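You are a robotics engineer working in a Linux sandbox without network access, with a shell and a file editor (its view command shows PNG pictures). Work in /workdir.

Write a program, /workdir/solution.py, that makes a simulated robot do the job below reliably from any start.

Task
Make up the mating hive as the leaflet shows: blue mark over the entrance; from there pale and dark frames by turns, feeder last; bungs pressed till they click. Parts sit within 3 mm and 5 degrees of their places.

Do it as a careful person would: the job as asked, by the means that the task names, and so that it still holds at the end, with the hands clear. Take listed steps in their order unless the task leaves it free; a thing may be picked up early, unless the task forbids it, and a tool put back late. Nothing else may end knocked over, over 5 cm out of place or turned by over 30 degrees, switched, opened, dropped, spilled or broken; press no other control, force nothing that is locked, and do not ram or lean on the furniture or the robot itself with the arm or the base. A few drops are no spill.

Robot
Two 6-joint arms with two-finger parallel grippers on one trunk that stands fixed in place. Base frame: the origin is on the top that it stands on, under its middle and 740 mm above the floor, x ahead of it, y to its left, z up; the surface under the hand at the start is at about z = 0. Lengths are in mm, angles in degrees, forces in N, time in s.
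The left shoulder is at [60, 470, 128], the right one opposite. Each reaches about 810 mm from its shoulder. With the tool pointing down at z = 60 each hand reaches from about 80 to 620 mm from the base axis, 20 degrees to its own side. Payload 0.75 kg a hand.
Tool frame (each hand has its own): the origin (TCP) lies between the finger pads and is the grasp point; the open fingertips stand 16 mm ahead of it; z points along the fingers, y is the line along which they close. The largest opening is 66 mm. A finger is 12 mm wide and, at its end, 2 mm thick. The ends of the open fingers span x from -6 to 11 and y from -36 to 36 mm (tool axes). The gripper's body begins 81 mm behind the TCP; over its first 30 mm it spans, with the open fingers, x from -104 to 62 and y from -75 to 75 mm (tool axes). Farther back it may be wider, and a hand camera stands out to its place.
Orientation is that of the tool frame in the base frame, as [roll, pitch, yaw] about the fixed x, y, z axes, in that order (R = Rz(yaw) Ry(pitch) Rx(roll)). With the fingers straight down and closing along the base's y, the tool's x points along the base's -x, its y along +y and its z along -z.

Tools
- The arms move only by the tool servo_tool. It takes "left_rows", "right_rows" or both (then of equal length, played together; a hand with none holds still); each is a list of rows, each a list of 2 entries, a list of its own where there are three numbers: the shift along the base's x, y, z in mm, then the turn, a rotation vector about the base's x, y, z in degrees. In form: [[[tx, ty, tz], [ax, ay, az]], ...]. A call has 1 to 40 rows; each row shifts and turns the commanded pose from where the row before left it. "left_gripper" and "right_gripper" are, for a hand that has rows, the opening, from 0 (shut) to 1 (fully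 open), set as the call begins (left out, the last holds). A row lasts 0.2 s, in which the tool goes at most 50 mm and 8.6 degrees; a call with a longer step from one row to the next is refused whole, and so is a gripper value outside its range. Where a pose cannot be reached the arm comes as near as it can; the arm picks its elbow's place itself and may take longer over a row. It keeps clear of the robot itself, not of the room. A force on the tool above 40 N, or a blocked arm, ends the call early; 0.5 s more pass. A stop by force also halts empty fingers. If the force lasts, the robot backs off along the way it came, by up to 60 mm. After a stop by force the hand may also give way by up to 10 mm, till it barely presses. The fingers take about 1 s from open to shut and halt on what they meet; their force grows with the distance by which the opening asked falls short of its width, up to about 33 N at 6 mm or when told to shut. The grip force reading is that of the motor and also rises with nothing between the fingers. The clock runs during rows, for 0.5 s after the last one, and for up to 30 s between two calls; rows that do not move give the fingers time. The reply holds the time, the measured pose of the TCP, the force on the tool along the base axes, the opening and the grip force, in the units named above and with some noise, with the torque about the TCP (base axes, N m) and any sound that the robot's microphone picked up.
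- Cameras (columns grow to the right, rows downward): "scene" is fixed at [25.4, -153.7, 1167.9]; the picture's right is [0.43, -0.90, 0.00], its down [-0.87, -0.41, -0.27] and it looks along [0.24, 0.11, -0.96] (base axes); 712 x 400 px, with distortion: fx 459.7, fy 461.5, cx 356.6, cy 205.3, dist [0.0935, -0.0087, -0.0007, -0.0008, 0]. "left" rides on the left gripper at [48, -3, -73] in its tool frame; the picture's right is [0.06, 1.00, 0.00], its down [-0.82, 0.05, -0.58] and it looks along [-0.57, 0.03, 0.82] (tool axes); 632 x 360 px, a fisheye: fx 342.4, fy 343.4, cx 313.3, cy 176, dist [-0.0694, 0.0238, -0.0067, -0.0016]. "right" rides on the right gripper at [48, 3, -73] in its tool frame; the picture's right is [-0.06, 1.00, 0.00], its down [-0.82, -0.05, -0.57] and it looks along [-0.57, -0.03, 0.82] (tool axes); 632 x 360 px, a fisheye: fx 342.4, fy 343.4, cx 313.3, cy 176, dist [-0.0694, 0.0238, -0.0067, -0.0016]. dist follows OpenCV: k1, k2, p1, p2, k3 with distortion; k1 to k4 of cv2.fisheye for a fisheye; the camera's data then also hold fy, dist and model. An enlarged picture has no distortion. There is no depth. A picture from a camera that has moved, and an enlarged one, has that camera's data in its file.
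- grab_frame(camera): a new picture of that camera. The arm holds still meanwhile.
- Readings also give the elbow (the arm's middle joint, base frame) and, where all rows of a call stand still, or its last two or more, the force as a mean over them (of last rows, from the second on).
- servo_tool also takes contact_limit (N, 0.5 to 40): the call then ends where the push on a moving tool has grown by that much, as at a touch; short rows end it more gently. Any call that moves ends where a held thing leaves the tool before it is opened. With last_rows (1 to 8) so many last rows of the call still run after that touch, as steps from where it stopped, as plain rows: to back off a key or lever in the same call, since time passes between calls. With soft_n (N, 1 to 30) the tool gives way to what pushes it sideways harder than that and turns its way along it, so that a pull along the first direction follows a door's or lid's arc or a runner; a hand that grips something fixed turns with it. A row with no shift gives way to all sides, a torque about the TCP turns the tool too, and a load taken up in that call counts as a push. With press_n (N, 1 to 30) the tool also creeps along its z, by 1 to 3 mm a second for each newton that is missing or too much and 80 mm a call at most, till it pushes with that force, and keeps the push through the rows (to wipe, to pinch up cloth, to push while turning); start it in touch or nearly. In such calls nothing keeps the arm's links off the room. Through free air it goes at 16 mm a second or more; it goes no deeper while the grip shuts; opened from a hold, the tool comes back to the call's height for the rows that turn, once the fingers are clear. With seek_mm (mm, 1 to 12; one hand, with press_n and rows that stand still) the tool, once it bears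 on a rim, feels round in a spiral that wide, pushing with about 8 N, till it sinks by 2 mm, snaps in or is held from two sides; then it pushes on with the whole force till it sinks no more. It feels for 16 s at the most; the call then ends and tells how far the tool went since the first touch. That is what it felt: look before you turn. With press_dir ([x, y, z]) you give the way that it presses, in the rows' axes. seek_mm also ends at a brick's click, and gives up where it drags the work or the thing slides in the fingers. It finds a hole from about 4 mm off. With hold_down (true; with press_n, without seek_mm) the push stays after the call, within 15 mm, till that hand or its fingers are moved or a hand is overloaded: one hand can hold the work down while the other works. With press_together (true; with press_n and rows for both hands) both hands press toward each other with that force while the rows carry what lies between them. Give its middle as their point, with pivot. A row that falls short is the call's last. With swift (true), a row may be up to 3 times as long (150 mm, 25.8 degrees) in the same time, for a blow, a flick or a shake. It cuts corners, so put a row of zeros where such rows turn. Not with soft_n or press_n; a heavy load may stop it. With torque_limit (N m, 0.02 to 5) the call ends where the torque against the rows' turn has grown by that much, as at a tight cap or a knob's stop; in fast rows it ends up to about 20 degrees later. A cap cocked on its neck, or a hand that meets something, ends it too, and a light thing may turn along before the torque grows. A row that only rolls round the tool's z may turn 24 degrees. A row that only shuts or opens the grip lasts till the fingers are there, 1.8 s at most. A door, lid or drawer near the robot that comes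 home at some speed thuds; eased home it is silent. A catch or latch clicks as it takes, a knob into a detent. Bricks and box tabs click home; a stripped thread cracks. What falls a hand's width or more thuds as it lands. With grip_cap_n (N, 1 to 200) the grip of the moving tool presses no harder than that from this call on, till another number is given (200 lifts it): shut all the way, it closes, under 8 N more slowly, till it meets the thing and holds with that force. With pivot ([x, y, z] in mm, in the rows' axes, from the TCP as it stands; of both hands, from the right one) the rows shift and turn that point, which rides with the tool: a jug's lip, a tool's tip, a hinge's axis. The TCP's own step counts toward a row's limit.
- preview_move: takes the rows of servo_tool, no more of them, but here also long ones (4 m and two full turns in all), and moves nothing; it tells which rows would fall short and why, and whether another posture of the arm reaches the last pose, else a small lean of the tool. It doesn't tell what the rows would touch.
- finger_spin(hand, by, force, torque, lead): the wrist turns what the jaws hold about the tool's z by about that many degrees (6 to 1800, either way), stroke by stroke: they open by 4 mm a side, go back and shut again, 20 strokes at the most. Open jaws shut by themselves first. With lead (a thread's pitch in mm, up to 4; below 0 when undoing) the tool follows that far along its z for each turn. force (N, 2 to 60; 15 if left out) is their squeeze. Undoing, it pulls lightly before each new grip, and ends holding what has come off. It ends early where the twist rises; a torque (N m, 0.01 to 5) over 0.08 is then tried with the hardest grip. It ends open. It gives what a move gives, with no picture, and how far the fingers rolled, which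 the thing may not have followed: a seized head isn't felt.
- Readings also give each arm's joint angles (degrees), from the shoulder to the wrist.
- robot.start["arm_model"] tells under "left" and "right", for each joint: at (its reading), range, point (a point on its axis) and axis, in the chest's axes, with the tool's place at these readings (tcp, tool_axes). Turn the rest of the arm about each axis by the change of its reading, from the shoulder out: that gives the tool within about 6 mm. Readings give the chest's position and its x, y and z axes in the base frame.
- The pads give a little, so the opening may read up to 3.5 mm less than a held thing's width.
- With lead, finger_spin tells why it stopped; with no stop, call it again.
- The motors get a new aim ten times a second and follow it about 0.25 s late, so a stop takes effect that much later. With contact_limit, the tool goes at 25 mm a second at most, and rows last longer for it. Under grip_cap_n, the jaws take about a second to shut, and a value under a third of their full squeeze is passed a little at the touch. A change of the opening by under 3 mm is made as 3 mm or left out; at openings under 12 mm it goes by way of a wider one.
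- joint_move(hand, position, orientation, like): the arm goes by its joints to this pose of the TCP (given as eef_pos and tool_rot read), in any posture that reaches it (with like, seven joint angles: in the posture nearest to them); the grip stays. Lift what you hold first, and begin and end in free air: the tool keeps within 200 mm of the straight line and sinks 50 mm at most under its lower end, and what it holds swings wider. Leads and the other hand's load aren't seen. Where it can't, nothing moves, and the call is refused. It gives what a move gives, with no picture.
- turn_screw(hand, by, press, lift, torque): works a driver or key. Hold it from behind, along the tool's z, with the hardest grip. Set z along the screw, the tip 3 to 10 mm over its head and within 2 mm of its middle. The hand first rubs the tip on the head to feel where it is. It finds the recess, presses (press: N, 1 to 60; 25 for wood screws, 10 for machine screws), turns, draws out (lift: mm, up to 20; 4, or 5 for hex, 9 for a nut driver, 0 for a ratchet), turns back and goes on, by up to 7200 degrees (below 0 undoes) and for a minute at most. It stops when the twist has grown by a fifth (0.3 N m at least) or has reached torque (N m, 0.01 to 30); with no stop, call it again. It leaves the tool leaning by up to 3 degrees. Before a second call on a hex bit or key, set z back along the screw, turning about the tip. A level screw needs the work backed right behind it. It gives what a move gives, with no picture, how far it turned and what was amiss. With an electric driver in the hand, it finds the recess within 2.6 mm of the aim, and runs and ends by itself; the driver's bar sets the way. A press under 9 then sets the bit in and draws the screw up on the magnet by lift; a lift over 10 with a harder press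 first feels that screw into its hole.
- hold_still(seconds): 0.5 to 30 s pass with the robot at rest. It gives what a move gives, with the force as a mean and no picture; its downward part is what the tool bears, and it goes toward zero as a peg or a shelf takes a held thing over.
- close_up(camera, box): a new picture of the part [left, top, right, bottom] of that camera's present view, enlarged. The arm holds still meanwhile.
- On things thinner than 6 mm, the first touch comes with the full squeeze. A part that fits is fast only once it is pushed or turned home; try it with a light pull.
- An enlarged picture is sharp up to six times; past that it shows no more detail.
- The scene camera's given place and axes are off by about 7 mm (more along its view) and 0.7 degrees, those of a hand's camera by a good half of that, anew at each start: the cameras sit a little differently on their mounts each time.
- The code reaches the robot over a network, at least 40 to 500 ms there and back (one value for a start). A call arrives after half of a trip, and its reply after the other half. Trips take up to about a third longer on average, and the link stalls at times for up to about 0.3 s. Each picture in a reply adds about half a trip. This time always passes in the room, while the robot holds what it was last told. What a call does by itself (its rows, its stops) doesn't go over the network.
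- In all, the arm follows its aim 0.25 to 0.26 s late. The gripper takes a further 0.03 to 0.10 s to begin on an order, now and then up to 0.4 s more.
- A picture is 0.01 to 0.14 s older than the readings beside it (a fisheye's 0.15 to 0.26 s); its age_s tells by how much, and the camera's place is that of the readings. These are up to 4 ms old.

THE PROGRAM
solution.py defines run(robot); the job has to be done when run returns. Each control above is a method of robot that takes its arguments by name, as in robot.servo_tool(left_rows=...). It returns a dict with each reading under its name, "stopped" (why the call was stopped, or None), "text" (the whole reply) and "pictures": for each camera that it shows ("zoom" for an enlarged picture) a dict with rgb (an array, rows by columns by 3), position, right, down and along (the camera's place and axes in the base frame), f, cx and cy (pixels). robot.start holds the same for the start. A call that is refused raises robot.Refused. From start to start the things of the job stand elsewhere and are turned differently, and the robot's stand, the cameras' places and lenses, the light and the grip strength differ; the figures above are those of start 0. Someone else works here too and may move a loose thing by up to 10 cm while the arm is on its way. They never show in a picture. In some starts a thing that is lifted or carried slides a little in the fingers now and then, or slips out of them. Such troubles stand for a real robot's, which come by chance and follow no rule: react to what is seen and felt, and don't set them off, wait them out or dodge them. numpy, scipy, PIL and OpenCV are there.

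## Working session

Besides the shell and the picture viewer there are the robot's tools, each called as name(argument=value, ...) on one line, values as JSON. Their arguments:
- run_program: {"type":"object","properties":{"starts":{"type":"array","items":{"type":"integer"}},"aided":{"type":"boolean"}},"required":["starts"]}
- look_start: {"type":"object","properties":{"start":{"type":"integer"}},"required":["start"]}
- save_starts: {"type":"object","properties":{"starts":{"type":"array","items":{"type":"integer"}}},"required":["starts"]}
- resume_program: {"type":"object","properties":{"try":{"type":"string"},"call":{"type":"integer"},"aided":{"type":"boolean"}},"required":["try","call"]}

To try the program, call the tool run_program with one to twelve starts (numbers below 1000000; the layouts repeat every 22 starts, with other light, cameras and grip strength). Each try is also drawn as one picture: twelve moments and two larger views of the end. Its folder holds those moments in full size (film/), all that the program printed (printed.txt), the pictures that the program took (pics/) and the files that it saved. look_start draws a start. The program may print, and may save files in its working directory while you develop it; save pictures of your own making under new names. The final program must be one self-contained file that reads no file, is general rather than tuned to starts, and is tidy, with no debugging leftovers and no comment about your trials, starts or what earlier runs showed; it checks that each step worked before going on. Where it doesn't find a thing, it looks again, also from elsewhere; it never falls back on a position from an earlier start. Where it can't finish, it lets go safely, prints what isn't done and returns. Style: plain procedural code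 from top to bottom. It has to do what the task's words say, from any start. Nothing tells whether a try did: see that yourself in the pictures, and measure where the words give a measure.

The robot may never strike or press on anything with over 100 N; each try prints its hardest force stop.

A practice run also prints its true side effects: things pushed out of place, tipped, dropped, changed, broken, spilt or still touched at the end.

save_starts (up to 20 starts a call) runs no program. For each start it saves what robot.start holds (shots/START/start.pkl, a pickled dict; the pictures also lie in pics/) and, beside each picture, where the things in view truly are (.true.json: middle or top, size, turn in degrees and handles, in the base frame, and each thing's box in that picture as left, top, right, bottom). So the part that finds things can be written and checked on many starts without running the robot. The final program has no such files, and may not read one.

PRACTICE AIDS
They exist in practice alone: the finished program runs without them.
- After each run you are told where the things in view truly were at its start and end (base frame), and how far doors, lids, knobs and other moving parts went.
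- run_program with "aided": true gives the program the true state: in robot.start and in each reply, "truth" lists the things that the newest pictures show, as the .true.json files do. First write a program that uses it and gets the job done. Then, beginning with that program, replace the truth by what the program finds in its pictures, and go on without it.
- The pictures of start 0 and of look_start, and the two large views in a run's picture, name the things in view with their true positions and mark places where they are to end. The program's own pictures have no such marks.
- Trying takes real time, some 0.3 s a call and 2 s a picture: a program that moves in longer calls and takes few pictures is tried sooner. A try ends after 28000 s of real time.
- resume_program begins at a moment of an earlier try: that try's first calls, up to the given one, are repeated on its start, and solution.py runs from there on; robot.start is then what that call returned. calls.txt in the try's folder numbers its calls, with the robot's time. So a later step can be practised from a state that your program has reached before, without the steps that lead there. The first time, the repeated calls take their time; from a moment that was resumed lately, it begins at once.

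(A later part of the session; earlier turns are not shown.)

```bash
cd /workdir && cat src/j_work.py src/g_plan.py
```

```text
# ---------------------------------------------------------------------------
# Taking a part up and setting it down.
# ---------------------------------------------------------------------------

def backed(at, by=APPROACH):
    return at @ pose((0, 0, -by))


def turned_like(part, at, other):
    """Of the poses in which a part looks as it does at this one, the nearest to another."""
    return min(at @ part.likenesses, key=lambda alike: gap(alike, other)[1])


def distrust(job, thing):
    """Has a part looked for again, as it may have been seen in error."""
    thing.false_places.append(carry(thing.at, thing.kind.middle))
    del job.things[thing.name]


def post_watcher(job, move):
    """Moves the other arm out of the way, to where it can watch the part being set down. Returns it if it can."""
    thing, arm, other = move.thing, move.arm, job.arms[OTHER[move.arm.hand]]
    stations = [shifted(move.hand, (0, 0, thing.kind.mouth + 6)), shifted(move.hand, (0, 0, thing.kind.lift + 20)), backed(move.hand)]
    if not arm.held:
        stations += [thing.at @ move.grasp, backed(thing.at @ move.grasp), shifted(thing.at @ move.grasp, (0, 0, move.lift))]
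    avoid = sum((arm_shapes(arm, joints_to(arm, at)[0])[:4] for at in stations), [])
    sights = [(thing.form, shifted(move.place, (0, 0, thing.kind.mouth + 6)))]
    joints = viewpoint(job, other, sights, avoid, (move.hand @ arm.mount)[:3, 2])
    goal = REST_JOINTS if joints is None else joints
    if goal is not other.joints:
        if apart(arm_shapes(other, goal), arm_shapes(arm), 70) < 60:
            travel(job, arm, REST_JOINTS)
        travel(job, other, goal)
    return None if joints is None else other


def check_hold(arm, width):
    if not max(width - 4, width / 2) < arm.width < width + 5:
        raise Mishap(f"the {arm.hand} hand doesn't hold the part")


def approach(job, move):
    """Brings the hand near the part and finds it there anew. Returns False if the move has to be planned again."""
    thing, arm, planned = move.thing, move.arm, move.thing.at
    travel(job, arm, joints_to(arm, backed(planned @ move.grasp))[0])
    view = hand_view(job, arm)
    if not (thing.fallen and examine(job, [view], thing, 1.5, 1.5)) and not locate(job, view, thing, 130, 0.27):
        distrust(job, thing)
        return False
    thing.at = turned_like(thing.kind, thing.at, planned)
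    if thing.form["drums"]:
        swing = Rotation.align_vectors([thing.at[:3, 2]], [planned[:3, 2]])[0].as_matrix()
        thing.at[:3, :3] = swing @ planned[:3, :3]
    shift, turn = gap(thing.at @ move.grasp, planned @ move.grasp)
    return shift < 8 and turn < 6


def take(job, move):
    """Grips the part and lifts it."""
    thing, arm, goal = move.thing, move.arm, move.thing.at @ move.grasp
    set_opening(job, arm, opening_for(move.width, move.tight))
    glide(job, arm, backed(goal, 22), 16)
    settle(job, arm, backed(goal, 22), within=(1.5, 1.5, 3))
    glide(job, arm, goal, 8)
    settle(job, arm, goal, within=(1, 1, 1))
    set_opening(job, arm, 0)
    check_hold(arm, move.width)
    slip = inverse(hand_at(arm)) @ goal
    arm.held, arm.held_width, thing.home, thing.fallen = thing, arm.width, thing.at, False
    arm.grip = pose(slip[:3, 3] * (1, 0, 1)) @ inverse(move.like_grasp)
    glide(job, arm, shifted(hand_at(arm), (0, 0, move.lift)), 12)
    check_hold(arm, move.width)


def line_up(job, move, watcher, offset, within):
    """Looks at the held part, and brings it to this offset from its place."""
    arm = move.arm
    check_hold(arm, arm.held_width)
    examine_held(job, arm, watcher)
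    if max(gap(move.place @ inverse(arm.grip), move.hand)) > 9:
        raise Mishap(f"the {arm.held.name} has slid in the fingers")
    settle(job, arm, shifted(move.place @ inverse(arm.grip), offset), carry(arm.grip, arm.held.kind.middle), within)


def lower(job, arm, goal, height):
    """Lowers the held part step by step from that height until it lags behind, and returns how far it stays above the goal."""
    middle, aside = carry(arm.grip, arm.held.kind.middle), np.zeros(2)
    for aim in np.linspace(height, 0, int(height / 6) + 2)[1:]:
        glide(job, arm, shifted(goal, (*aside, aim)), 6, free=False)
        miss = carry(hand_at(arm), middle) - carry(goal, middle)
        if miss[2] > aim + 6:
            break
        aside = np.clip(aside - 0.4 * miss[:2], -2, 2)
    else:
        bear_down(job, arm, [3])
    return hand_at(arm)[2, 3] - goal[2, 3]


def seat(job, arm, place):
    """Sticks a held bung into its hole; any other part, which may have some play, is slid to the middle of its place."""
    if arm.held.form["drums"]:
        bear_down(job, arm, (6, 10, 14))
    else:
        middle = carry(arm.grip, arm.held.kind.middle)
        miss = carry(hand_at(arm), middle) - carry(place, arm.held.kind.middle)
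        settle(job, arm, shifted(hand_at(arm), -miss * (1, 1, 0)), middle, (0.9, 0.9, 3), free=False)


def let_go(job, arm):
    """Opens the fingers a little with the arm at ease, and draws them back."""
    arm.held.at, at = hand_at(arm) @ arm.grip, hand_at(arm)
    relax(job, arm)
    arm.held = None
    set_opening(job, arm, opening_for(arm.width))
    glide(job, arm, backed(at), 14)


def put(job, move, watcher):
    """Carries the held part to its place, lines it up by sight, lowers it and lets go. Where it catches, it is tried a little aside."""
    arm, thing = move.arm, move.arm.held
    part, low = thing.kind, thing.kind.mouth + 6
    travel(job, arm, joints_to(arm, shifted(move.hand, (0, 0, part.lift)))[0])
    if part.lift > low + 24:
        line_up(job, move, watcher, (0, 0, part.lift), (2, 2, 4))
    for aside in ((0, 0), (0, 0), (0, 0.8), (0, -0.8), (1, 0), (-1, 0)):
        glide(job, arm, shifted(move.place @ inverse(arm.grip), (*aside, low)), 14)
        line_up(job, move, watcher, (*aside, low - 1), (0.5, 0.5, 3))
        proud = lower(job, arm, shifted(move.place @ inverse(arm.grip), (*aside, 0)), low - 1)
        if proud < (2.5 if move.last and not thing.form["drums"] else 7):
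            if move.last:
                seat(job, arm, move.place)
            return let_go(job, arm)
    raise Mishap(f"the {thing.name} doesn't go down into its place")


def press_home(job, arm, bung, place):
    """Presses a bung that stands in its hole with the shut fingertips, which also draw it upright, until it clicks."""
    turn, top = hand_at(arm)[:3, :3], carry(bung.at, (0, 0, 22))
    tip = min((FINGERTIP + (side, 0, 0) for side in (-4, 4)), key=lambda corner: turn[2] @ corner)
    touch = pose(top - turn @ tip, turn)
    set_opening(job, arm, 0)
    glide(job, arm, shifted(touch, (0, 0, 10)), 14)
    settle(job, arm, shifted(touch, (0, 0, 6)), within=(2, 2, 3))
    glide(job, arm, touch, 5, free=False)
    bear_down(job, arm, (4, 6, 8, 10, *range(12, 50, 3)), tip, (carry(place, (0, 0, 22)) - top)[:2])
    relax(job, arm)
    glide(job, arm, backed(shifted(touch, (0, 0, 10))), 14)


# ---------------------------------------------------------------------------
# Planning: clear routes, places to look from, and which hand holds a part how.
# ---------------------------------------------------------------------------

APPROACH = 55.0
CRUISING_HEIGHT = 140.0
REST_JOINTS, PARKED_JOINTS = np.array([[5.0, -15, 85, 0, 100, 0], [-35, -15, 85, 0, 100, 0]])


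def known(job, but=()):
    return [(thing.form, thing.at) for name, thing in job.things.items() if name not in but]


def obstacles(job, but=()):
    fixed = [(TABLE, np.eye(4)), (MAST, np.eye(4))]
    fixed += [(ARM_FOOT, base_error(arm) @ pose(shoulder(hand) * (1, 1, 0))) for hand, arm in job.arms.items()]
    if "board" in job.things:
        fixed.append((LEAFLET_ROOM, job.things["board"].at))
    return fixed + known(job, but)


def hand_shapes(arm, at, width=None):
    held = [(arm.held.form, at @ arm.grip)] if arm.held else []
    return [(fingers(round(arm.width if width is None else width)), at), (PALM, at)] + held


def arm_shapes(arm, joints=None):
    """The upper arm, the forearm, the hand and what it holds."""
    joints = arm.joints if joints is None else joints
    links = base_error(arm) @ chain(arm.hand, joints + arm.errors[6:12])
    return [(UPPER_ARM_LINK, links[1]), (FOREARM_LINK, links[2])] + hand_shapes(arm, hand_at(arm, joints))


def room_around(job, arm, joints, enough=20.0):
    """How far the arm is from the things, and, with a wider berth, from the other arm."""
    shapes = arm_shapes(arm, joints)
    things = apart(shapes[1:], obstacles(job, but=[arm.held.name] if arm.held else []), enough)
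    return min(things, apart(shapes, arm_shapes(job.arms[OTHER[arm.hand]]), enough + 25) - 25)


def within_reach(arm, at):
    """The joints for a pose of the hand, drawn toward the shoulder as far as the reach asks; none, if that doesn't help."""
    inward = unit((shoulder(arm.hand) - carry(at, (0, 0, -WRIST_TO_TCP))) * (1, 1, 0))
    options, spare = joints_to(arm, np.array([shifted(at, inward * by) for by in range(0, 200, 20)]))
    return list(options[spare > 8][:1])


def upward(arm, joints):
    """The way up in the hand's axes, for one or many sets of joints."""
    _, lean, bend, twist, flex, roll = np.moveaxis(joints + arm.errors[6:12], -1, 0)
    return (spin("y", lean + bend) @ spin("z", MIRROR[arm.hand] * twist) @ spin("y", flex) @ spin("z", MIRROR[arm.hand] * roll))[..., 2, :]


def corners_between(arm, start, goal, random):
    """Joints by way of which an arm might go: the ends, level postures at several heights between them, and stray ones."""
    corners = [start, goal]
    for joints, up in zip(np.linspace(start, goal, 7), np.linspace(upward(arm, start), upward(arm, goal), 7)):
        at = hand_at(arm, joints)
        level = Rotation.align_vectors([(0, 0, 1)], [at[:3, :3] @ up])[0].as_rotvec()
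        for height in (0, 25, 45, 65, 90, 120, 170):
            corners += within_reach(arm, nudged(at, np.r_[0, 0, height, level]))
    strays = np.linspace(start, goal, 200) + random.normal(size=(200, 6)) * (20, 15, 25, 20, 20, 40) - (0, 10, 10, 0, 0, 0)
    strays = np.clip(strays, (-100, -60, 25, -100, 25, -165), (130, 60, 150, 100, 115, 165))
    return np.array(corners + list(strays[upward(arm, strays)[:, 2] < -0.6]))


def carrying_costs(arm, corners):
    """For the leg between each two corners, how many times dearer it is for holding a part high or tilted."""
    heights = np.array([hand_at(arm, joints)[2, 3] for joints in corners])
    ends, ups = upward(arm, corners[:2]), upward(arm, (corners[:, None] + corners) / 2)
    tilts = (np.arccos(np.clip(ups @ ends.T, -1, 1)).sum(-1) - np.arccos(min(ends[0] @ ends[1], 1))) / DEG / 2
    at_corners = np.maximum(heights - heights[:2].min(), 0) / 30 + (tilts.diagonal() / 8) ** 2
    return 1 + (at_corners[:, None] + at_corners) / 2 + (tilts / 8) ** 2


def route(job, arm, goal, berth=20.0):
    """Corners in joint space by which the arm gets to the goal, giving everything this berth or, failing that, half of it.

    An empty hand keeps above all loose things, and a part is carried low and level."""
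    random = np.random.default_rng(len(arm.sightings))
    corners = corners_between(arm, arm.joints, goal, random)
    ends = [(hand_at(arm, joints), room_around(job, arm, joints)) for joints in corners[:2]]
    lengths = np.abs(corners[:, None] - corners) @ (9, 9, 6, 3, 4, 2)

    def roomy(joints):
        at = hand_at(arm, joints)
        high = at[2, 3] >= min([CRUISING_HEIGHT] + [end[2, 3] - 10 + 0.5 * np.linalg.norm((at - end)[:2, 3]) for end, _ in ends])
        return (high or arm.held) and room_around(job, arm, joints) >= min([berth] + [room - 1.5 + 0.12 * sum(gap(at, end)) for end, room in ends])

    @cache
    def clear(a, b):
        between = np.linspace(corners[a], corners[b], int(lengths[a, b] / 25) + 2)[1:]
        return all(map(roomy, random.permutation(between)))

    costs = lengths * (carrying_costs(arm, corners) if arm.held else 1) + 300
    for _ in range(2000):
        totals, onward = dijkstra(costs, indices=1, return_predecessors=True)
        if np.isinf(totals[0]):
            break
        path = [0]
        while path[-1] != 1:
            path.append(onward[path[-1]])
        blocked = next((leg for leg in [*zip(path, path), *zip(path, path[1:])] if not clear(*leg)), None)
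        if not blocked:
            return corners[path]
        a, b = blocked if blocked[0] != blocked[1] else (blocked[0], slice(None))
        costs[a, b] = costs[b, a] = np.inf
    if berth > 10:
        return route(job, arm, goal, berth / 2)
    raise Mishap(f"the {arm.hand} arm has no clear way")


def viewpoint(job, arm, sights, avoid=(), across=None):
    """The joints from which the arm's camera best sees these shapes, clear of the shapes to avoid and not along the line across."""
    target = carry(sights[0][1], (sights[0][0]["low"] + sights[0][0]["high"]) / 2)
    hands = []
    for heading, lean, distance in product(range(0, 360, 20), (-25, -10, 5, 20), (220, 280, 350)):
        turn = hand_turn(heading, lean)
        hands.append(pose(target - turn @ carry(arm.mount, (0, 0, distance)), turn))
    options, spare = joints_to(arm, np.array(hands))
    screens = obstacles(job, but=[name for name, thing in job.things.items() if any(thing.at is at for _, at in sights)])
    best = (-np.inf, None)
    for joints in [arm.joints, *options[spare > 12]]:
        shapes, camera = arm_shapes(arm, joints), hand_at(arm, joints) @ arm.mount
        offset = carry(inverse(camera), target)
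        value = -np.linalg.norm(offset) / 700 - np.hypot(*offset[:2]) / 300 - np.abs(joints - arm.joints).sum() / 2500
        value += 0.1 * (joints is arm.joints) - (0 if across is None else 0.4 * (camera[:3, 2] @ across) ** 2)
        if value + 0.6 > best[0] and apart(shapes[1:], screens + list(sights), 45) > 40 and apart(shapes, avoid, 70) > 65:
            seen = [len(outline(arm.lens, camera, form, at, screens + list(avoid[:4]))[0]) / len(form["points"]) for form, at in sights]
            best = max(best, (value + min(np.mean(seen), 0.6), joints), key=lambda choice: choice[0])
    return best[1]


def resting_places(job, thing):
    """Poses in which a part can be set down on the way: in the rack, where it lay, and in the three roomiest spots on either side."""
    board, origin = job.things["board"].at, thing.home if holder_of(job, thing) else thing.at
    others, spots = obstacles(job, but=[thing.name, "board"])[1:], []
    for x, y in [*product(range(-300, 101, 20), range(-400, 401, 40)), carry(inverse(board) @ origin, thing.kind.middle)[:2]]:
        inside = min(160 - abs(x), 440 - abs(y))
        spot = carry(board, (x, y, 9 if inside > 0 else 0))
        if abs(inside) > 35 and spot[0] > 60:
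            free = apart([(SMALL_BUNG, pose(spot))], others + [(RACK if inside > 0 else BOARD, board)], 100)
            spots.append((free - 0.15 * np.linalg.norm(spot - origin[:3, 3]), spot))
    chosen = [spots[-1][1]]
    for _, spot in sorted(spots, key=lambda choice: -choice[0]):
        if sum(other[1] * spot[1] > 0 for other in chosen[1:]) < 3 and all(np.linalg.norm(spot - other) > 90 for other in chosen[1:]):
            chosen.append(spot)
    places, stands = free_slots(job, thing, rack_slots(job)), thing.kind.stands
    for stand in stands + [rest for rest in thing.kind.rests if thing.at[2, :3] @ rest[2] > 0.9 > max(stand[2] @ rest[2] for stand in stands)]:
        corners = thing.form["corners"] @ stand.T
        bulk = shape([box(*np.c_[corners.min(0), corners.max(0)].ravel()) @ stand])
        options = [rest_on(thing.kind, spot, spin("z", yaw) @ stand) for spot in chosen for yaw in range(0, 360, 30)]
        places += [at for at in options if apart([(bulk, shifted(at, (0, 0, 9)))], obstacles(job, but=[thing.name]), 9) > 8]
    return places


def rest_on(part, spot, turn):
    """The pose of a part so turned, with its middle over the spot."""
    return pose(spot - (turn @ part.middle) * (1, 1, 0) - (0, 0, (part.form["corners"] @ turn[2]).min()), turn)


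def hold_costs(arm, hands, lift):
    """A quick cost for each pose of the hand, which is infinite out of reach or in the table."""
    backed, lifted = hands.copy(), hands.copy()
    backed[..., :3, 3] -= APPROACH * hands[..., :3, 2]
    lifted[..., 2, 3] += lift
    (joints, spare), (upper, spare_lifted) = joints_to(arm, hands), joints_to(arm, lifted)
    spare = np.minimum.reduce([spare, spare_lifted, joints_to(arm, backed)[1]])
    lowest = (hands[..., 2, :3] @ PALM["corners"].T).min(-1) + hands[..., 2, 3]
    lean, look = (np.arccos(np.clip(-hands[..., 2, :3] @ way, -1, 1)) / DEG for way in ((0, 0, 1), arm.mount[:3, 2]))
    cost = 25 / (np.maximum(spare, 0) + 2) + (lean / 45) ** 2 + (look / 80) ** 2 + 30 * hands[..., 2, 1] ** 2 + (joints[..., 5] / 200) ** 2
    return np.where((spare > 2) & (lowest > 3) & (lean < 62) & (np.abs(upper - joints).max(-1) < 60), cost, np.inf)


def opening_for(width, tight=False):
    return min(width + (7 if tight else 12), FULL_OPENING)


def lift_for(job, thing):
    """How far a part has to be lifted from where it is; one that has fallen or goes back out of the hive, until it is clear of everything."""
    others = obstacles(job, but=[thing.name]) if thing.fallen or thing.aside else []
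    return next((lift for lift in range(thing.kind.lift, 150, 8) if apart([(thing.form, shifted(thing.at, (0, 0, lift)))], others) > 12), 150)


def meets_itself(job, arm, at):
    """Whether the robot would refuse this pose for being too near its own foot."""
    if np.linalg.norm((at[:3, 3] - shoulder(arm.hand))[:2]) > 270:
        return False
    path = np.r_[np.linspace(arm.order, REST_JOINTS, 3), np.linspace(REST_JOINTS, joints_to(arm, shifted(at, (0, 0, -5)))[0], 5)[1:]]
    tools = [chain(arm.hand, joints)[-1] for joints in path]
    rows = [[list(twist[:3]), list(twist[3:] / DEG)] for twist in map(twist_to, tools[1:], tools)]
    return "no clear posture" in job.robot.preview_move(**{arm.hand + "_rows": rows})["text"]


def crowding(job, arm, thing, place, at, width, in_hand, tight):
    """The cost of the hand's nearness to other things while it holds a part there; infinite where it would touch (if tight: more than graze) them."""
    others, backed = obstacles(job, but=[thing.name]) + ([] if in_hand else [(thing.form, place)]), at @ pose((0, 0, -APPROACH))
    tips = 2 * (in_hand or tight) + min(apart([(fingers(round(opening_for(width, tight))), at @ pose((0, 0, -back)))], others, 4) for back in (0, 12, 30))
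    if tips < 1:
        return np.inf
    palm = 2 * in_hand + min(apart([(PALM, at), (PALM, backed)], others, 22), 5 + apart([(fingers(FULL_OPENING), backed)], others, 17))
    forearm = apart([arm_shapes(arm, joints_to(arm, hand)[0])[1] for hand in (at, backed)], others, 15)
    return np.inf if palm < 7 or forearm < 14 else 1.5 / tips + (max(22 - palm, 0) / 4) ** 3


def holder_of(job, thing):
    return next((arm for arm in job.arms.values() if arm.held is thing), None)


def plan_move(job, thing, goals, tight=False):
    """The first move of the cheapest way to get a part to one of its goals: the arm, its grasp, and where it sets the part down.

    If tight, the part is taken with the fingers only just wide enough."""
    part, arms, holder, lift = thing.kind, list(job.arms.values()), holder_of(job, thing), lift_for(job, thing)
    grasps = part.grasps + ([(inverse(holder.grip), holder.width, 0)] if holder else [])
    held_as, widths, extras = (np.array(column) for column in zip(*grasps))
    in_hand = (arms.index(holder) + 1) * len(grasps) - 1 if holder else None
    extras = np.tile(extras, 2) + 4 * np.array([thing.setbacks.count(hold) for hold in range(2 * len(grasps))])
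    for most_moves in (1, 4) if goals else ():
        poses = [thing.at @ part.takings, np.concatenate([goal @ part.likenesses for goal in goals])]
        poses += [place @ part.likenesses for place in resting_places(job, thing)] if most_moves > 1 else []
        table = [np.concatenate([hold_costs(arm, alike @ held_as[:, None], part.lift if place else lift) for arm in arms]) for place, alike in enumerate(poses)]
        table[0] += np.inf if holder else 0
        best, checked = np.array([costs.min(1) for costs in table]), set()
        for _ in range(12000):
            steps = [(place, hold, table[place][hold].argmin()) for place, hold in cheapest_moves(best, extras, most_moves, in_hand)]
            hands = [poses[place][like] @ held_as[hold % len(grasps)] for place, hold, like in steps]
            unchecked = [(check, step, at) for check in ("room", "robot") for step, at in zip(steps, hands) if (check, step) not in checked]
            if not unchecked:
                break
            check, (place, hold, like), at = unchecked[0]
            arm, width = arms[hold // len(grasps)], widths[hold % len(grasps)]
            if check == "room":
                there = poses[place][like] if place else thing.at
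                table[place][hold, like] += crowding(job, arm, thing, there, at, width, hold == in_hand, tight and not place)
            elif meets_itself(job, arm, at):
                table[place][hold, like] = np.inf
            best[place, hold] = table[place][hold].min()
            checked.add((check, (place, hold, like)))
        if steps and not unchecked:
            down = 0 if holder else 1
            place, hold, like = steps[down]
            return SimpleNamespace(thing=thing, arm=arms[hold // len(grasps)], width=widths[hold % len(grasps)], hold=hold,
                                   grasp=inverse(thing.at) @ hands[0], like_grasp=held_as[hold % len(grasps)],
                                   place=poses[place][like], hand=hands[down], last=place == 1, lift=lift, tight=tight)
    return None


def cheapest_moves(costs, extras, most_moves, first_hold):
    """The places and holds, in turn taking up and setting down, that lead from place 0 (or from a hold) to place 1."""
    at_place, trail, outcomes = np.where(np.arange(len(costs)) == 0, 0, np.inf), [], []
    for move in range(most_moves):
        taking = at_place[:, None] + costs
        holding = taking.min(0) + extras + 10
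        if move == 0 and first_hold is not None:
            holding = np.where(np.arange(len(holding)) == first_hold, 0, np.inf)
        at_place = (holding + costs).min(1)
        trail.append((taking.argmin(0), (holding + costs).argmin(1)))
        outcomes.append(at_place[1])
    steps, place = [], 1
    for sources, holds in reversed(trail[:np.argmin(outcomes) + 1] if np.isfinite(min(outcomes)) else []):
        steps = [(sources[holds[place]], holds[place]), (place, holds[place])] + steps
        place = sources[holds[place]]
    return steps[first_hold is not None:]
```

```bash
cd /workdir; for f in x8 x9 x10 x11; do echo "== $f"; cat $f.py; done; cat mkres.py; sed -n 305,326p runs/046_start235/calls.txt; cat src/c_arms.py | sed -n 45,99p
```

```text
== x8
def run(robot):
    S=hook(robot,500); np.set_printoptions(suppress=True,linewidth=200,precision=2)
    job=begin(robot); arm=job.arms['right']; sync_order(job,arm)
    q=np.array([45.,25,50,0,100,40]); drive(job,arm,np.linspace(arm.joints,q,12),40)
    say('tcp',hand_at(arm)[:3,3])
    for name,dq,steps in (('j1',np.eye(6)[0],((.025,16),(.1,8),(.3,6))),('j6',np.eye(6)[5],((.05,16),(.3,6),(1,5))),('j35',np.array([0,0,1,0,-1,0.]),((.05,16),(.3,8),(1,5)))):
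        send(job,arm,[arm.order+2*dq])
        for size,count in steps:
            out=[]
            for i in range(count):
                send(job,arm,[arm.order+size*dq]); out.append((arm.order-arm.joints)[dq!=0])
            say(name,size,np.array(out).T)
        send(job,arm,[arm.order]*5); say('  still',(arm.order-arm.joints)[dq!=0])
== x9
def run(robot):
    S=hook(robot,1200)
    job=restore(robot,'/workdir/runs/028_start27/st136.pkl'); S.calls=512; steps=list(STEPS)
    try:
        for name in steps[steps.index('yellow bung'):steps.index('roof')+1]: install(job,job.parts[name])
    except Mishap as e: print('Not done',e)
    stand_down(job); print('; '.join(S.notes)[:600])
== x10
# practice only: lets go of some parts once on their way, records views and truth, then tries the normal recovery
def run(robot):
    import time,pickle
    S=hook(robot,4600); rng=np.random.default_rng(int(abs(robot.start['pictures']['scene']['f'])*1000)); S.T=[]; S.drops=[]
    frames=[n for n in STEPS if STEPS[n][0] in('frame','feeder')]
    S.todo=set(rng.permutation(frames)[:4])|set(rng.permutation(['entrance block','inner cover','yellow bung','red bung','roof'])[:2])
    @S.wrap('travel')
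    def _(old,job,arm,goal):
        t=arm.held
        if not t or t.name not in S.todo: return old(job,arm,goal)
        S.todo.remove(t.name); S.drops.append(t.name)
        C=route(job,arm,goal); P=np.concatenate([np.linspace(a,b,30) for a,b in zip(C,C[1:])])
        L=np.cumsum(np.linalg.norm(np.diff([hand_at(arm,q)[:2,3] for q in P],axis=0),axis=1)); share=rng.uniform(0.02,0.98)
        drive(job,arm,P[:np.searchsorted(L,share*L[-1])+2],28)
        say('DROP',t.name,round(share,2),carry(hand_at(arm)@arm.grip,t.kind.middle).round())
        set_opening(job,arm,min(arm.width+8,66)); robot.hold_still(seconds=1); set_opening(job,arm,0)
        raise Mishap('let go on purpose')
    @S.wrap('hand_view')
    def _(old,*a,**k):
        v=old(*a,**k); S.T+=list(S.last.get('truth') or []); return v
    @S.wrap('seek_nearby')
    def _(old,job,overview,t,least):
        if least<0.25: raise KeyError('not found')
        pickle.dump(dict(snap(job),calls=S.calls),open(f"ck_seek{S.calls}.pkl",'wb'))
        S.T=list(robot.grab_frame(camera='scene').get('truth') or []); S.fallen_views=None; old(job,overview,t,least)
        if S.fallen_views: pickle.dump(dict(truth=S.T,board=S.board,ns=S.fallen_views,name=t.name),open(f'landed{S.fallen_views[0]:03d}.pkl','wb'))
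    T=list(robot.start.get('truth') or []); job=begin(robot); survey(job)
    S.board=np.array(next((x['centre'] for x in T if x['name']=='hive work board'),np.round(job.things['board'].at[:3,3]/25)*25))*(1,1,0)
    calibrate(job); out=[]
    for name in STEPS:
        if name not in job.parts: continue
        try:
            install(job,job.parts[name])
            if name in S.drops or S.moves>2: out.append(f'{name} ok{S.moves}')
        except (Mishap,robot.Refused,KeyError) as e:
            say('GAVEUP',name,e); out.append(name+': '+str(e)[:30]); stand_down(job)
            if name=='body': break
            for n in('inner cover','yellow bung','red bung') if name=='inner cover' else (name,): job.parts.pop(n,0)
    stand_down(job); print(out,round(time.time()-S.t0))
== x11
# practice only: resumes at a saved search, for the lost part alone
def run(robot):
    import glob,time,re
    S=hook(robot,2400); found=[]
    for f in glob.glob('/workdir/runs/03[89]_*/ck_seek*.pkl')+glob.glob('/workdir/runs/04?_*/ck_seek*.pkl'):
        n=int(re.findall(r'seek(\d+)',f)[0]); times={int(l.split()[0]):float(l.split()[1]) for l in open(f.rsplit('/',1)[0]+'/calls.txt') if l.split()[0].isdigit()} if glob.glob(f.rsplit('/',1)[0]+'/calls.txt') else {}
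        if n in times: found.append((abs(times[n]-robot.start['t']),f))
    job=restore(robot,min(found)[1]); thing=missing(job,job.parts.values())[0]; print(min(found),thing.name)
    try: install(job,thing)
    except Mishap as e: print('Not done',e)
    stand_down(job); print('; '.join(S.notes)[:600],round(time.time()-S.t0))
# python3 mkres.py RUN STATE CALL "first part" ["last part"] : builds a solution.py that resumes there
import sys,glob,subprocess
run,n,call,first=sys.argv[1:5]; last=sys.argv[5] if len(sys.argv)>5 else 'roof'
d=glob.glob(f'/workdir/runs/{run}*')[0]; f=f'{d}/st{int(n):03d}.pkl' if n.isdigit() else f'{d}/ck_{n}.pkl'
open('/workdir/x9.py','w').write(f'''def run(robot):
    S=hook(robot,1200)
    job=restore(robot,{f!r}); S.calls={call}; steps=list(STEPS)
    try:
        for name in steps[steps.index({first!r}):steps.index({last!r})+1]: install(job,job.parts[name])
    except Mishap as e: print('Not done',e)
    stand_down(job); print('; '.join(S.notes)[:600])
''')
subprocess.run(['python3','build.py','devhook.py','x9.py'],cwd='/workdir')
305 585.0 s close_up
306 589.1 s servo_tool
307 597.2 s servo_tool
308 597.2 s grab_frame
309 600.4 s servo_tool
310 602.2 s servo_tool
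311 603.4 s servo_tool
312 605.4 s servo_tool
313 606.6 s servo_tool
314 607.7 s servo_tool
315 611.3 s servo_tool
316 613.1 s servo_tool
317 616.3 s servo_tool
318 617.9 s hold_still
319 618.7 s joint_move
320 619.5 s joint_move
321 625.7 s servo_tool
322 632.0 s servo_tool
323 632.0 s close_up
324 632.1 s close_up
325 632.2 s close_up
326 632.4 s close_up
    return joints, np.minimum.reduce([UPPER_ARM + FOREARM - far, 3 * leeway, 3 * (joints[..., 4] - 15), np.hypot(x, y) - 80])


def hand_turn(heading, lean=0.0):
    """The tool pointing down with its camera looking toward the heading, then leaning its fingers that way by lean."""
    return spin("z", heading) @ spin("y", -lean) @ np.diag([-1.0, 1, -1])


# ---------------------------------------------------------------------------
# Where a hand truly is. The readings are off by errors in the arm's base, its joints and its
# tool; these 18 numbers are learnt from sightings, in which the hand's camera finds its own pose.
# ---------------------------------------------------------------------------

ERROR_DOUBT = np.r_[spread((16, 16, 4), (0.4, 0.4, 1.3)), np.full(6, 3.0), spread(4, 0.5)]


def base_error(arm):
    return nudged(np.eye(4), arm.errors[:6])


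def hand_at(arm, joints=None):
    joints = arm.joints if joints is None else joints
    return base_error(arm) @ chain(arm.hand, joints + arm.errors[6:12])[-1] @ nudged(np.eye(4), arm.errors[12:])


def joints_to(arm, hands):
    """The readings at which the hand truly has these poses, and the spare reach."""
    joints, spare = joints_for(arm.hand, inverse(base_error(arm)) @ hands @ inverse(nudged(np.eye(4), arm.errors[12:])))
    return joints - arm.errors[6:12], spare


def error_slopes(arm, joints):
    """The camera's pose at these readings, and its twist for a unit of each error."""
    hand = hand_at(arm, joints)
    camera = hand @ arm.mount
    slopes = np.zeros((6, 18))
    slopes[:, 6:12] = jacobian(arm.hand, joints + arm.errors[6:12], carry(inverse(base_error(arm)), camera[:3, 3]))
    for first, frame in ((0, np.eye(4)), (12, hand)):
        slopes[:3, first:first + 3] = slopes[3:, first + 3:first + 6] = frame[:3, :3]
        slopes[:3, first + 3:first + 6] = np.cross(frame[:3, :3].T, camera[:3, 3] - frame[:3, 3]).T
    return camera, slopes


def learn_errors(arm):
    """Fits the errors to all sightings; the newest counts most, and one that disagrees with the rest counts little."""
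    for _ in range(5):
        normal, pull = np.diag(ERROR_DOUBT ** -2), -arm.errors * ERROR_DOUBT ** -2
        for age, (joints, seen, covariance) in enumerate(reversed(arm.sightings)):
            camera, slopes = error_slopes(arm, joints)
            miss = twist_to(seen, camera)
            weight = np.linalg.inv(covariance + np.diag(spread(0.2, 0.05) ** 2) * (16 if age else 1))
            weight /= 1 + (miss @ weight @ miss / 20 if age else 0)
            normal, pull = normal + slopes.T @ weight @ slopes, pull + slopes.T @ weight @ miss
        arm.errors = arm.errors + np.linalg.solve(normal, pull)
    arm.covariance = np.linalg.inv(normal)
```

```bash
cd /workdir && cat src/f_motion.py src/h_look.py; grep -l "aside\|REST" runs/0[34]*/log.txt 2>/dev/null | head -30; ls runs | tail -45 | tr '\n' ' '
```

```text
# ---------------------------------------------------------------------------
# Moving. Friction stops each joint short of its order, so the order leads the joint
# by an amount that is learnt for each of its two directions.
# ---------------------------------------------------------------------------

FULL_OPENING = 66.0
FRICTION_LEADS = ((-0.17, -2.1, -0.75, -0.2, -0.35, -0.2), (0.17, -0.1, 0.15, 0.2, 0.2, 0.2))
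STIFFNESS = np.array([170, 225, 370, 67, 110, 30]) * 1000 * DEG ** 2


class Mishap(Exception):
    """A step did not go as planned; the parts have to be looked at again."""


def read_tool(reply, hand):
    return pose(reply[hand + "_eef_pos"], Rotation.from_euler("xyz", reply[hand + "_tool_rot"], degrees=True).as_matrix())


def take_readings(job, reply):
    """Notes both arms' joints, refined by the finer reading of the tool's pose, the openings, and any click."""
    job.clicks += any(sound in str(reply.get("heard")) for sound in ("snap", "click"))
    for hand, arm in job.arms.items():
        joints = np.delete(np.array(reply[hand + "_joint angles"], float), 2)
        tool, grain = chain(hand, joints)[-1], spread(0.1, 0.1)
        slopes = jacobian(hand, joints, tool[:3, 3]) / grain[:, None]
        arm.joints = joints + np.linalg.solve(slopes.T @ slopes + 100 * np.eye(6), slopes.T @ (twist_to(read_tool(reply, hand), tool) / grain))
        arm.width = reply[hand + "_gripper_width"]
    return reply


def new_arm(hand):
    return SimpleNamespace(hand=hand, joints=None, order=None, lead=np.array(FRICTION_LEADS),
                           width=FULL_OPENING, errors=np.zeros(18), covariance=np.diag(ERROR_DOUBT ** 2), sightings=[],
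                           given_mount=None, mount=None, lens=None, held=None, grip=None, held_width=None)


def sync_order(job, arm):
    """Gives the arm a known order where it stands, which rows alone can't do."""
    order = arm.joints + np.mean(FRICTION_LEADS, 0)
    at = chain(arm.hand, order)[-1]
    angles = Rotation.from_matrix(at[:3, :3]).as_euler("xyz", degrees=True)
    take_readings(job, job.robot.joint_move(hand=arm.hand, position=list(at[:3, 3]), orientation=list(angles), like=list(np.insert(order, 2, 0))))
    arm.order, arm.lead = order, np.array(FRICTION_LEADS)


def send(job, arm, orders, **options):
    """Plays joint orders as rows of servo_tool, and returns the last reply."""
    tools = [chain(arm.hand, order)[-1] for order in [arm.order, *orders]]
    rows = []
    for twist in map(twist_to, tools[1:], tools):
        parts = int(max(np.linalg.norm(twist[:3]) / 48, np.linalg.norm(twist[3:]) / DEG / 8.3)) + 1
        rows += [[list(twist[:3] / parts), list(twist[3:] / DEG / parts)]] * parts
    for first in range(0, len(rows), 40):
        reply = take_readings(job, job.robot.servo_tool(**{arm.hand + "_rows": rows[first:first + 40]}, **options))
        if reply["stopped"]:
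            arm.order = arm.joints
            raise Mishap(f"the {arm.hand} arm was stopped")
    arm.order = orders[-1]
    return reply


def set_opening(job, arm, width):
    return send(job, arm, [arm.order], **{arm.hand + "_gripper": width / FULL_OPENING})


def drive(job, arm, path, pace=30.0, free=True, **options):
    """Follows a path of joints from rest to rest, at up to pace mm a row. In free air it also learns the leads."""
    path = np.array(path)
    tools = [chain(arm.hand, joints)[-1] for joints in path]
    lengths = np.cumsum([0] + [max(np.multiply(gap(a, b), (1, 5))) + 1e-6 for a, b in zip(tools, tools[1:])])
    share = np.linspace(0, 1, int(1.6 * lengths[-1] / pace) + 3)
    steps = np.stack([np.interp(lengths[-1] * (1 - np.cos(np.pi * share)) / 2, lengths, column) for column in path.T], 1)
    moving, onward = np.ptp(path, axis=0) > 0.04, np.diff(steps, axis=0) > 0
    leads = np.where(moving, np.where(onward, arm.lead[1], arm.lead[0]), arm.order - path[0])
    reply = send(job, arm, steps + np.r_[leads[:1], leads], **options)
    for joint in np.flatnonzero(moving & free):
        side = int(onward[-1, joint])
        change = 0.8 * (arm.order[joint] - arm.joints[joint] - arm.lead[side, joint])
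        arm.lead[side, joint] += change
        arm.lead[1 - side, joint] += change * 0.7 * (lengths[-1] > 20)
    return reply


def glide(job, arm, goal, pace=12.0, free=True):
    """Moves the hand along a straight line."""
    start = hand_at(arm)
    shares = np.linspace(0, 1, int(max(np.multiply(gap(goal, start), (1, 4))) / 10) + 2)
    path, spare = joints_to(arm, many_nudged(start, shares[:, None] * twist_to(goal, start)))
    if spare[1:].min() < -4 or np.abs(np.diff(path, axis=0)).max() > 30:
        raise Mishap(f"the {arm.hand} arm can't reach along its line")
    return drive(job, arm, path, pace, free)


def settle(job, arm, goal, point=FINGERTIP, within=(0.6, 0.6, 1.5), free=True):
    """Corrects the hand's pose until a point that rides with it is near enough to where it should be."""
    for _ in range(8):
        at = hand_at(arm)
        miss = np.abs(carry(at, point) - carry(goal, point))
        if (miss < within).all() and gap(at, goal)[1] < 0.6:
            return
        x, y, z = glide(job, arm, goal, 8, free)[arm.hand + "_force"]
        if max(np.hypot(x, y), z) > 22:
            raise Mishap(f"the {arm.hand} hand is held up")


def bear_down(job, arm, forces, point=FINGERTIP, drag=(0, 0)):
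    """Pushes straight down with each force in turn, to just past a click. Each joint is ordered as far on as it yields.

    The point of the hand that pushes is kept over one spot, which lies by drag beside the one where it begins."""
    start, clicks, since_click = carry(hand_at(arm), point), job.clicks, 0
    slopes = jacobian(arm.hand, arm.joints + arm.errors[6:12], carry(inverse(base_error(arm)), start))
    per_newton, per_mm, aside = -slopes[2] / STIFFNESS, np.linalg.pinv(slopes)[:, :2], np.zeros(2)
    ease = arm.joints + arm.lead.mean(0) + np.clip(20 * per_newton, -1, 1) * np.ptp(arm.lead, axis=0) / 2
    for force in forces:
        reply = send(job, arm, np.linspace(arm.order, ease + force * per_newton + per_mm @ aside, 3)[1:])
        since_click += job.clicks > clicks
        if since_click > 1 or reply[arm.hand + "_force"][2] > 36.5:
            break
        aside = np.clip(aside + 0.7 * ((start - carry(hand_at(arm), point))[:2] + drag), -7, 7)


def relax(job, arm):
    send(job, arm, np.linspace(arm.order, arm.joints + arm.lead.mean(0), 3)[1:])


# ---------------------------------------------------------------------------
# Looking with the hands' cameras.
# ---------------------------------------------------------------------------

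def travel(job, arm, goal):
    """Brings the arm to these joints by a clear route; an empty hand opens on the way."""
    for corner in route(job, arm, goal)[1:]:
        opening = {arm.hand + "_gripper": 1.0} if (corner == goal).all() and not arm.held else {}
        if np.abs(corner - arm.joints).max() > 0.5 or (opening and arm.width < FULL_OPENING - 2):
            drive(job, arm, np.linspace(arm.joints, corner, 12), 28 if arm.held else 42, **opening)


def screen_arms(job, view, camera):
    """Notes in a view where the arms stand in its way."""
    shapes = []
    for arm in job.arms.values():
        shapes += arm_shapes(arm)[2:3] if arm is view["arm"] else arm_shapes(arm)[:4]
    view["screens"] = [(form, inverse(camera) @ at) for form, at in shapes]
    return view


def hand_view(job, arm, close=False):
    """A new picture from a hand's camera, of its whole view or enlarged about the middle."""
    if close:
        half = int(0.4 * arm.lens["f"])
        x, y = int(arm.lens["cx"]), int(arm.lens["cy"])
        picture = job.robot.close_up(camera=arm.hand, box=[x - half, y - half, x + half, y + half])["pictures"]["zoom"]
    else:
        picture = job.robot.grab_frame(camera=arm.hand)["pictures"][arm.hand]
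    return screen_arms(job, dict(make_view(picture), arm=arm, joints=arm.joints), hand_at(arm) @ arm.mount)


def find_mount(arm, views):
    """Finds where the camera sits on its hand, from the open fingers in its pictures."""
    items = {"fingers": item(np.eye(4), None, finger_outline()), "camera": item(arm.given_mount, doubt_of(arm.given_mount, 3, 0.5))}
    shots = [(dict(view, screens=[]), "camera") for view in views]
    best_fit(shots, items, "camera", search(shots, items, "camera"), (8, 5, 3, 3))
    arm.mount = items["camera"]["at"]
    arm.lens = dict(views[0], screens=[(fingers(FULL_OPENING), inverse(arm.mount))])
    return items["camera"]


def camera_item(job, view):
    if view["arm"] is None:
        return item(job.scene_camera, doubt_of(job.scene_camera, 2, 0.2))
    camera, slopes = error_slopes(view["arm"], view["joints"])
    return item(camera, np.linalg.cholesky(2 * slopes @ view["arm"].covariance @ slopes.T + np.diag(spread(1.2, 0.35) ** 2)))


def look(job, views, thing=None, doubt=None):
    """Finds the cameras, named by their numbers, from the firm things and then the thing itself, and notes the sightings."""
    items = {name: item(other.at, None, other.form, other.firm) for name, other in job.things.items()}
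    shots = [(view, number) for number, view in enumerate(views)]
    for view, number in shots:
        items[number] = camera_item(job, view)
        fit([(view, number)], items, (8, 5, 3))
        if view["arm"] and items[number]["count"] > 60 and (len(view["arm"].sightings) < 3 or items[number]["score"] < 0.3):
            best_fit([(view, number)], items, number, [items[number]["at"]] + search([(view, number)], items, number, 4000))
    if thing:
        items[thing.name] = item(thing.at, doubt, thing.form)
        best_fit(shots, items, thing.name, [thing.at] + search(shots, items, thing.name, keep=3))
    fit(shots, items, (3, 2))
    for view, number in shots:
        if view["arm"] and items[number]["count"] > 60 and items[number]["score"] > 0.3:
            earlier = [sighting for sighting in view["arm"].sightings if sighting[0] is not view["joints"]]
            view["arm"].sightings = earlier + [(view["joints"], items[number]["at"], items[number]["covariance"])]
            learn_errors(view["arm"])
    return items


def examine(job, views, thing, shift, turn, pivot=None):
    """Finds a thing that is within about shift mm and turn degrees of where it is believed to be. Returns how well it fits, or 0."""
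    pivot = pose(carry(thing.at, thing.kind.middle)) if pivot is None else pivot
    result = look(job, views, thing, doubt_of(thing.at, shift, turn, pivot))[thing.name]
    if result["count"] < 20 or result["score"] < 0.3:
        return 0
    thing.at = result["at"]
    return result["score"]


def two_views(job, arm, watcher):
    return [hand_view(job, arm)] + ([hand_view(job, watcher, close=True)] if watcher else [])


def examine_held(job, arm, watcher):
    """Finds how the held part sits in the fingers."""
    thing, views = arm.held, two_views(job, arm, watcher)
    for scale in (1, 3):
        thing.at = hand_at(arm) @ arm.grip
        if examine(job, views, thing, np.multiply((2.5, 1.5, 2.5), scale), np.multiply((3, 4, 3), scale), hand_at(arm) @ pose(FINGERTIP)):
            arm.grip = inverse(hand_at(arm)) @ thing.at
            return


def views_of(job, arm, targets, count):
    """New views of these places from a hand's camera, in postures as unlike as can be."""
    hands = []
    for target, heading, lean, distance in product(targets, range(0, 360, 20), (-35, -20, -5, 10), (260, 320, 380)):
        turn = hand_turn(heading, lean)
        hands.append(pose(target - turn @ carry(arm.mount, (0, 0, distance)), turn))
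    options, spare = joints_to(arm, np.array(hands))
    options = options[(spare > 15) & (np.abs(options[:, 5]) < 130) & (np.array(hands)[:, 2, 3] > CRUISING_HEIGHT + 20)]
    options = np.array([joints for joints in options if room_around(job, arm, joints, 55) > 50]).reshape(-1, 6)
    distances = -np.abs(options - REST_JOINTS).sum(1)
    for number in range(min(count, len(options))):
        joints = options[distances.argmax()]
        travel(job, arm, joints)
        yield hand_view(job, arm)
        distances = np.minimum(distances if number else np.inf, np.linalg.norm((options - joints) * (2, 2, 2, 1, 1, 0.4), axis=1))


def calibrate(job):
    """Lets each hand look at the board from several sides, to learn where its camera sits and how its arm errs."""
    for arm in job.arms.values():
        views = [arm.lens]
        for view in views_of(job, arm, carry(job.things["board"].at, [(-30, -80, 30), (-30, 0, 30)]), 9):
            views.append(view)
            if len(views) < 4:
                find_mount(arm, views)
            examine(job, [view], job.things["floor"], (1, 1, 0.2), (0.1, 0.1, 0.5))
            if len(arm.sightings) == 5:
                break
        if len(arm.sightings) < 2:
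            raise Mishap(f"the {arm.hand} camera can't make out the board")
        travel(job, arm, REST_JOINTS)
runs/032_start62/log.txt
runs/034_start57/log.txt
runs/035_start23/log.txt
runs/035_start49/log.txt
runs/037_start47/log.txt
runs/037_start54/log.txt
runs/037_start63/log.txt
runs/037_start79/log.txt
runs/038_start46/log.txt
runs/038_start53/log.txt
runs/038_start61/log.txt
runs/038_start78/log.txt
runs/039_start53/log.txt
runs/040_start46/log.txt
runs/041_start61/log.txt
runs/043_start111/log.txt
runs/043_start115/log.txt
runs/043_start133/log.txt
runs/043_start20/log.txt
033_start39 033_start41 034_start52 034_start55 034_start57 034_start59 035_start23 035_start31 035_start49 035_start60 036_start47 036_start54 036_start63 036_start79 037_start47 037_start54 037_start63 037_start79 038_start46 038_start53 038_start61 038_start78 039_start53 040_start46 041_start61 042_start111 042_start122 042_start20 042_start21 043_start111 043_start115 043_start133 043_start20 044_start221 044_start222 044_start224 044_start225 045_start226 045_start227 045_start234 045_start237 046_start228 046_start231 046_start235 046_start238 
```

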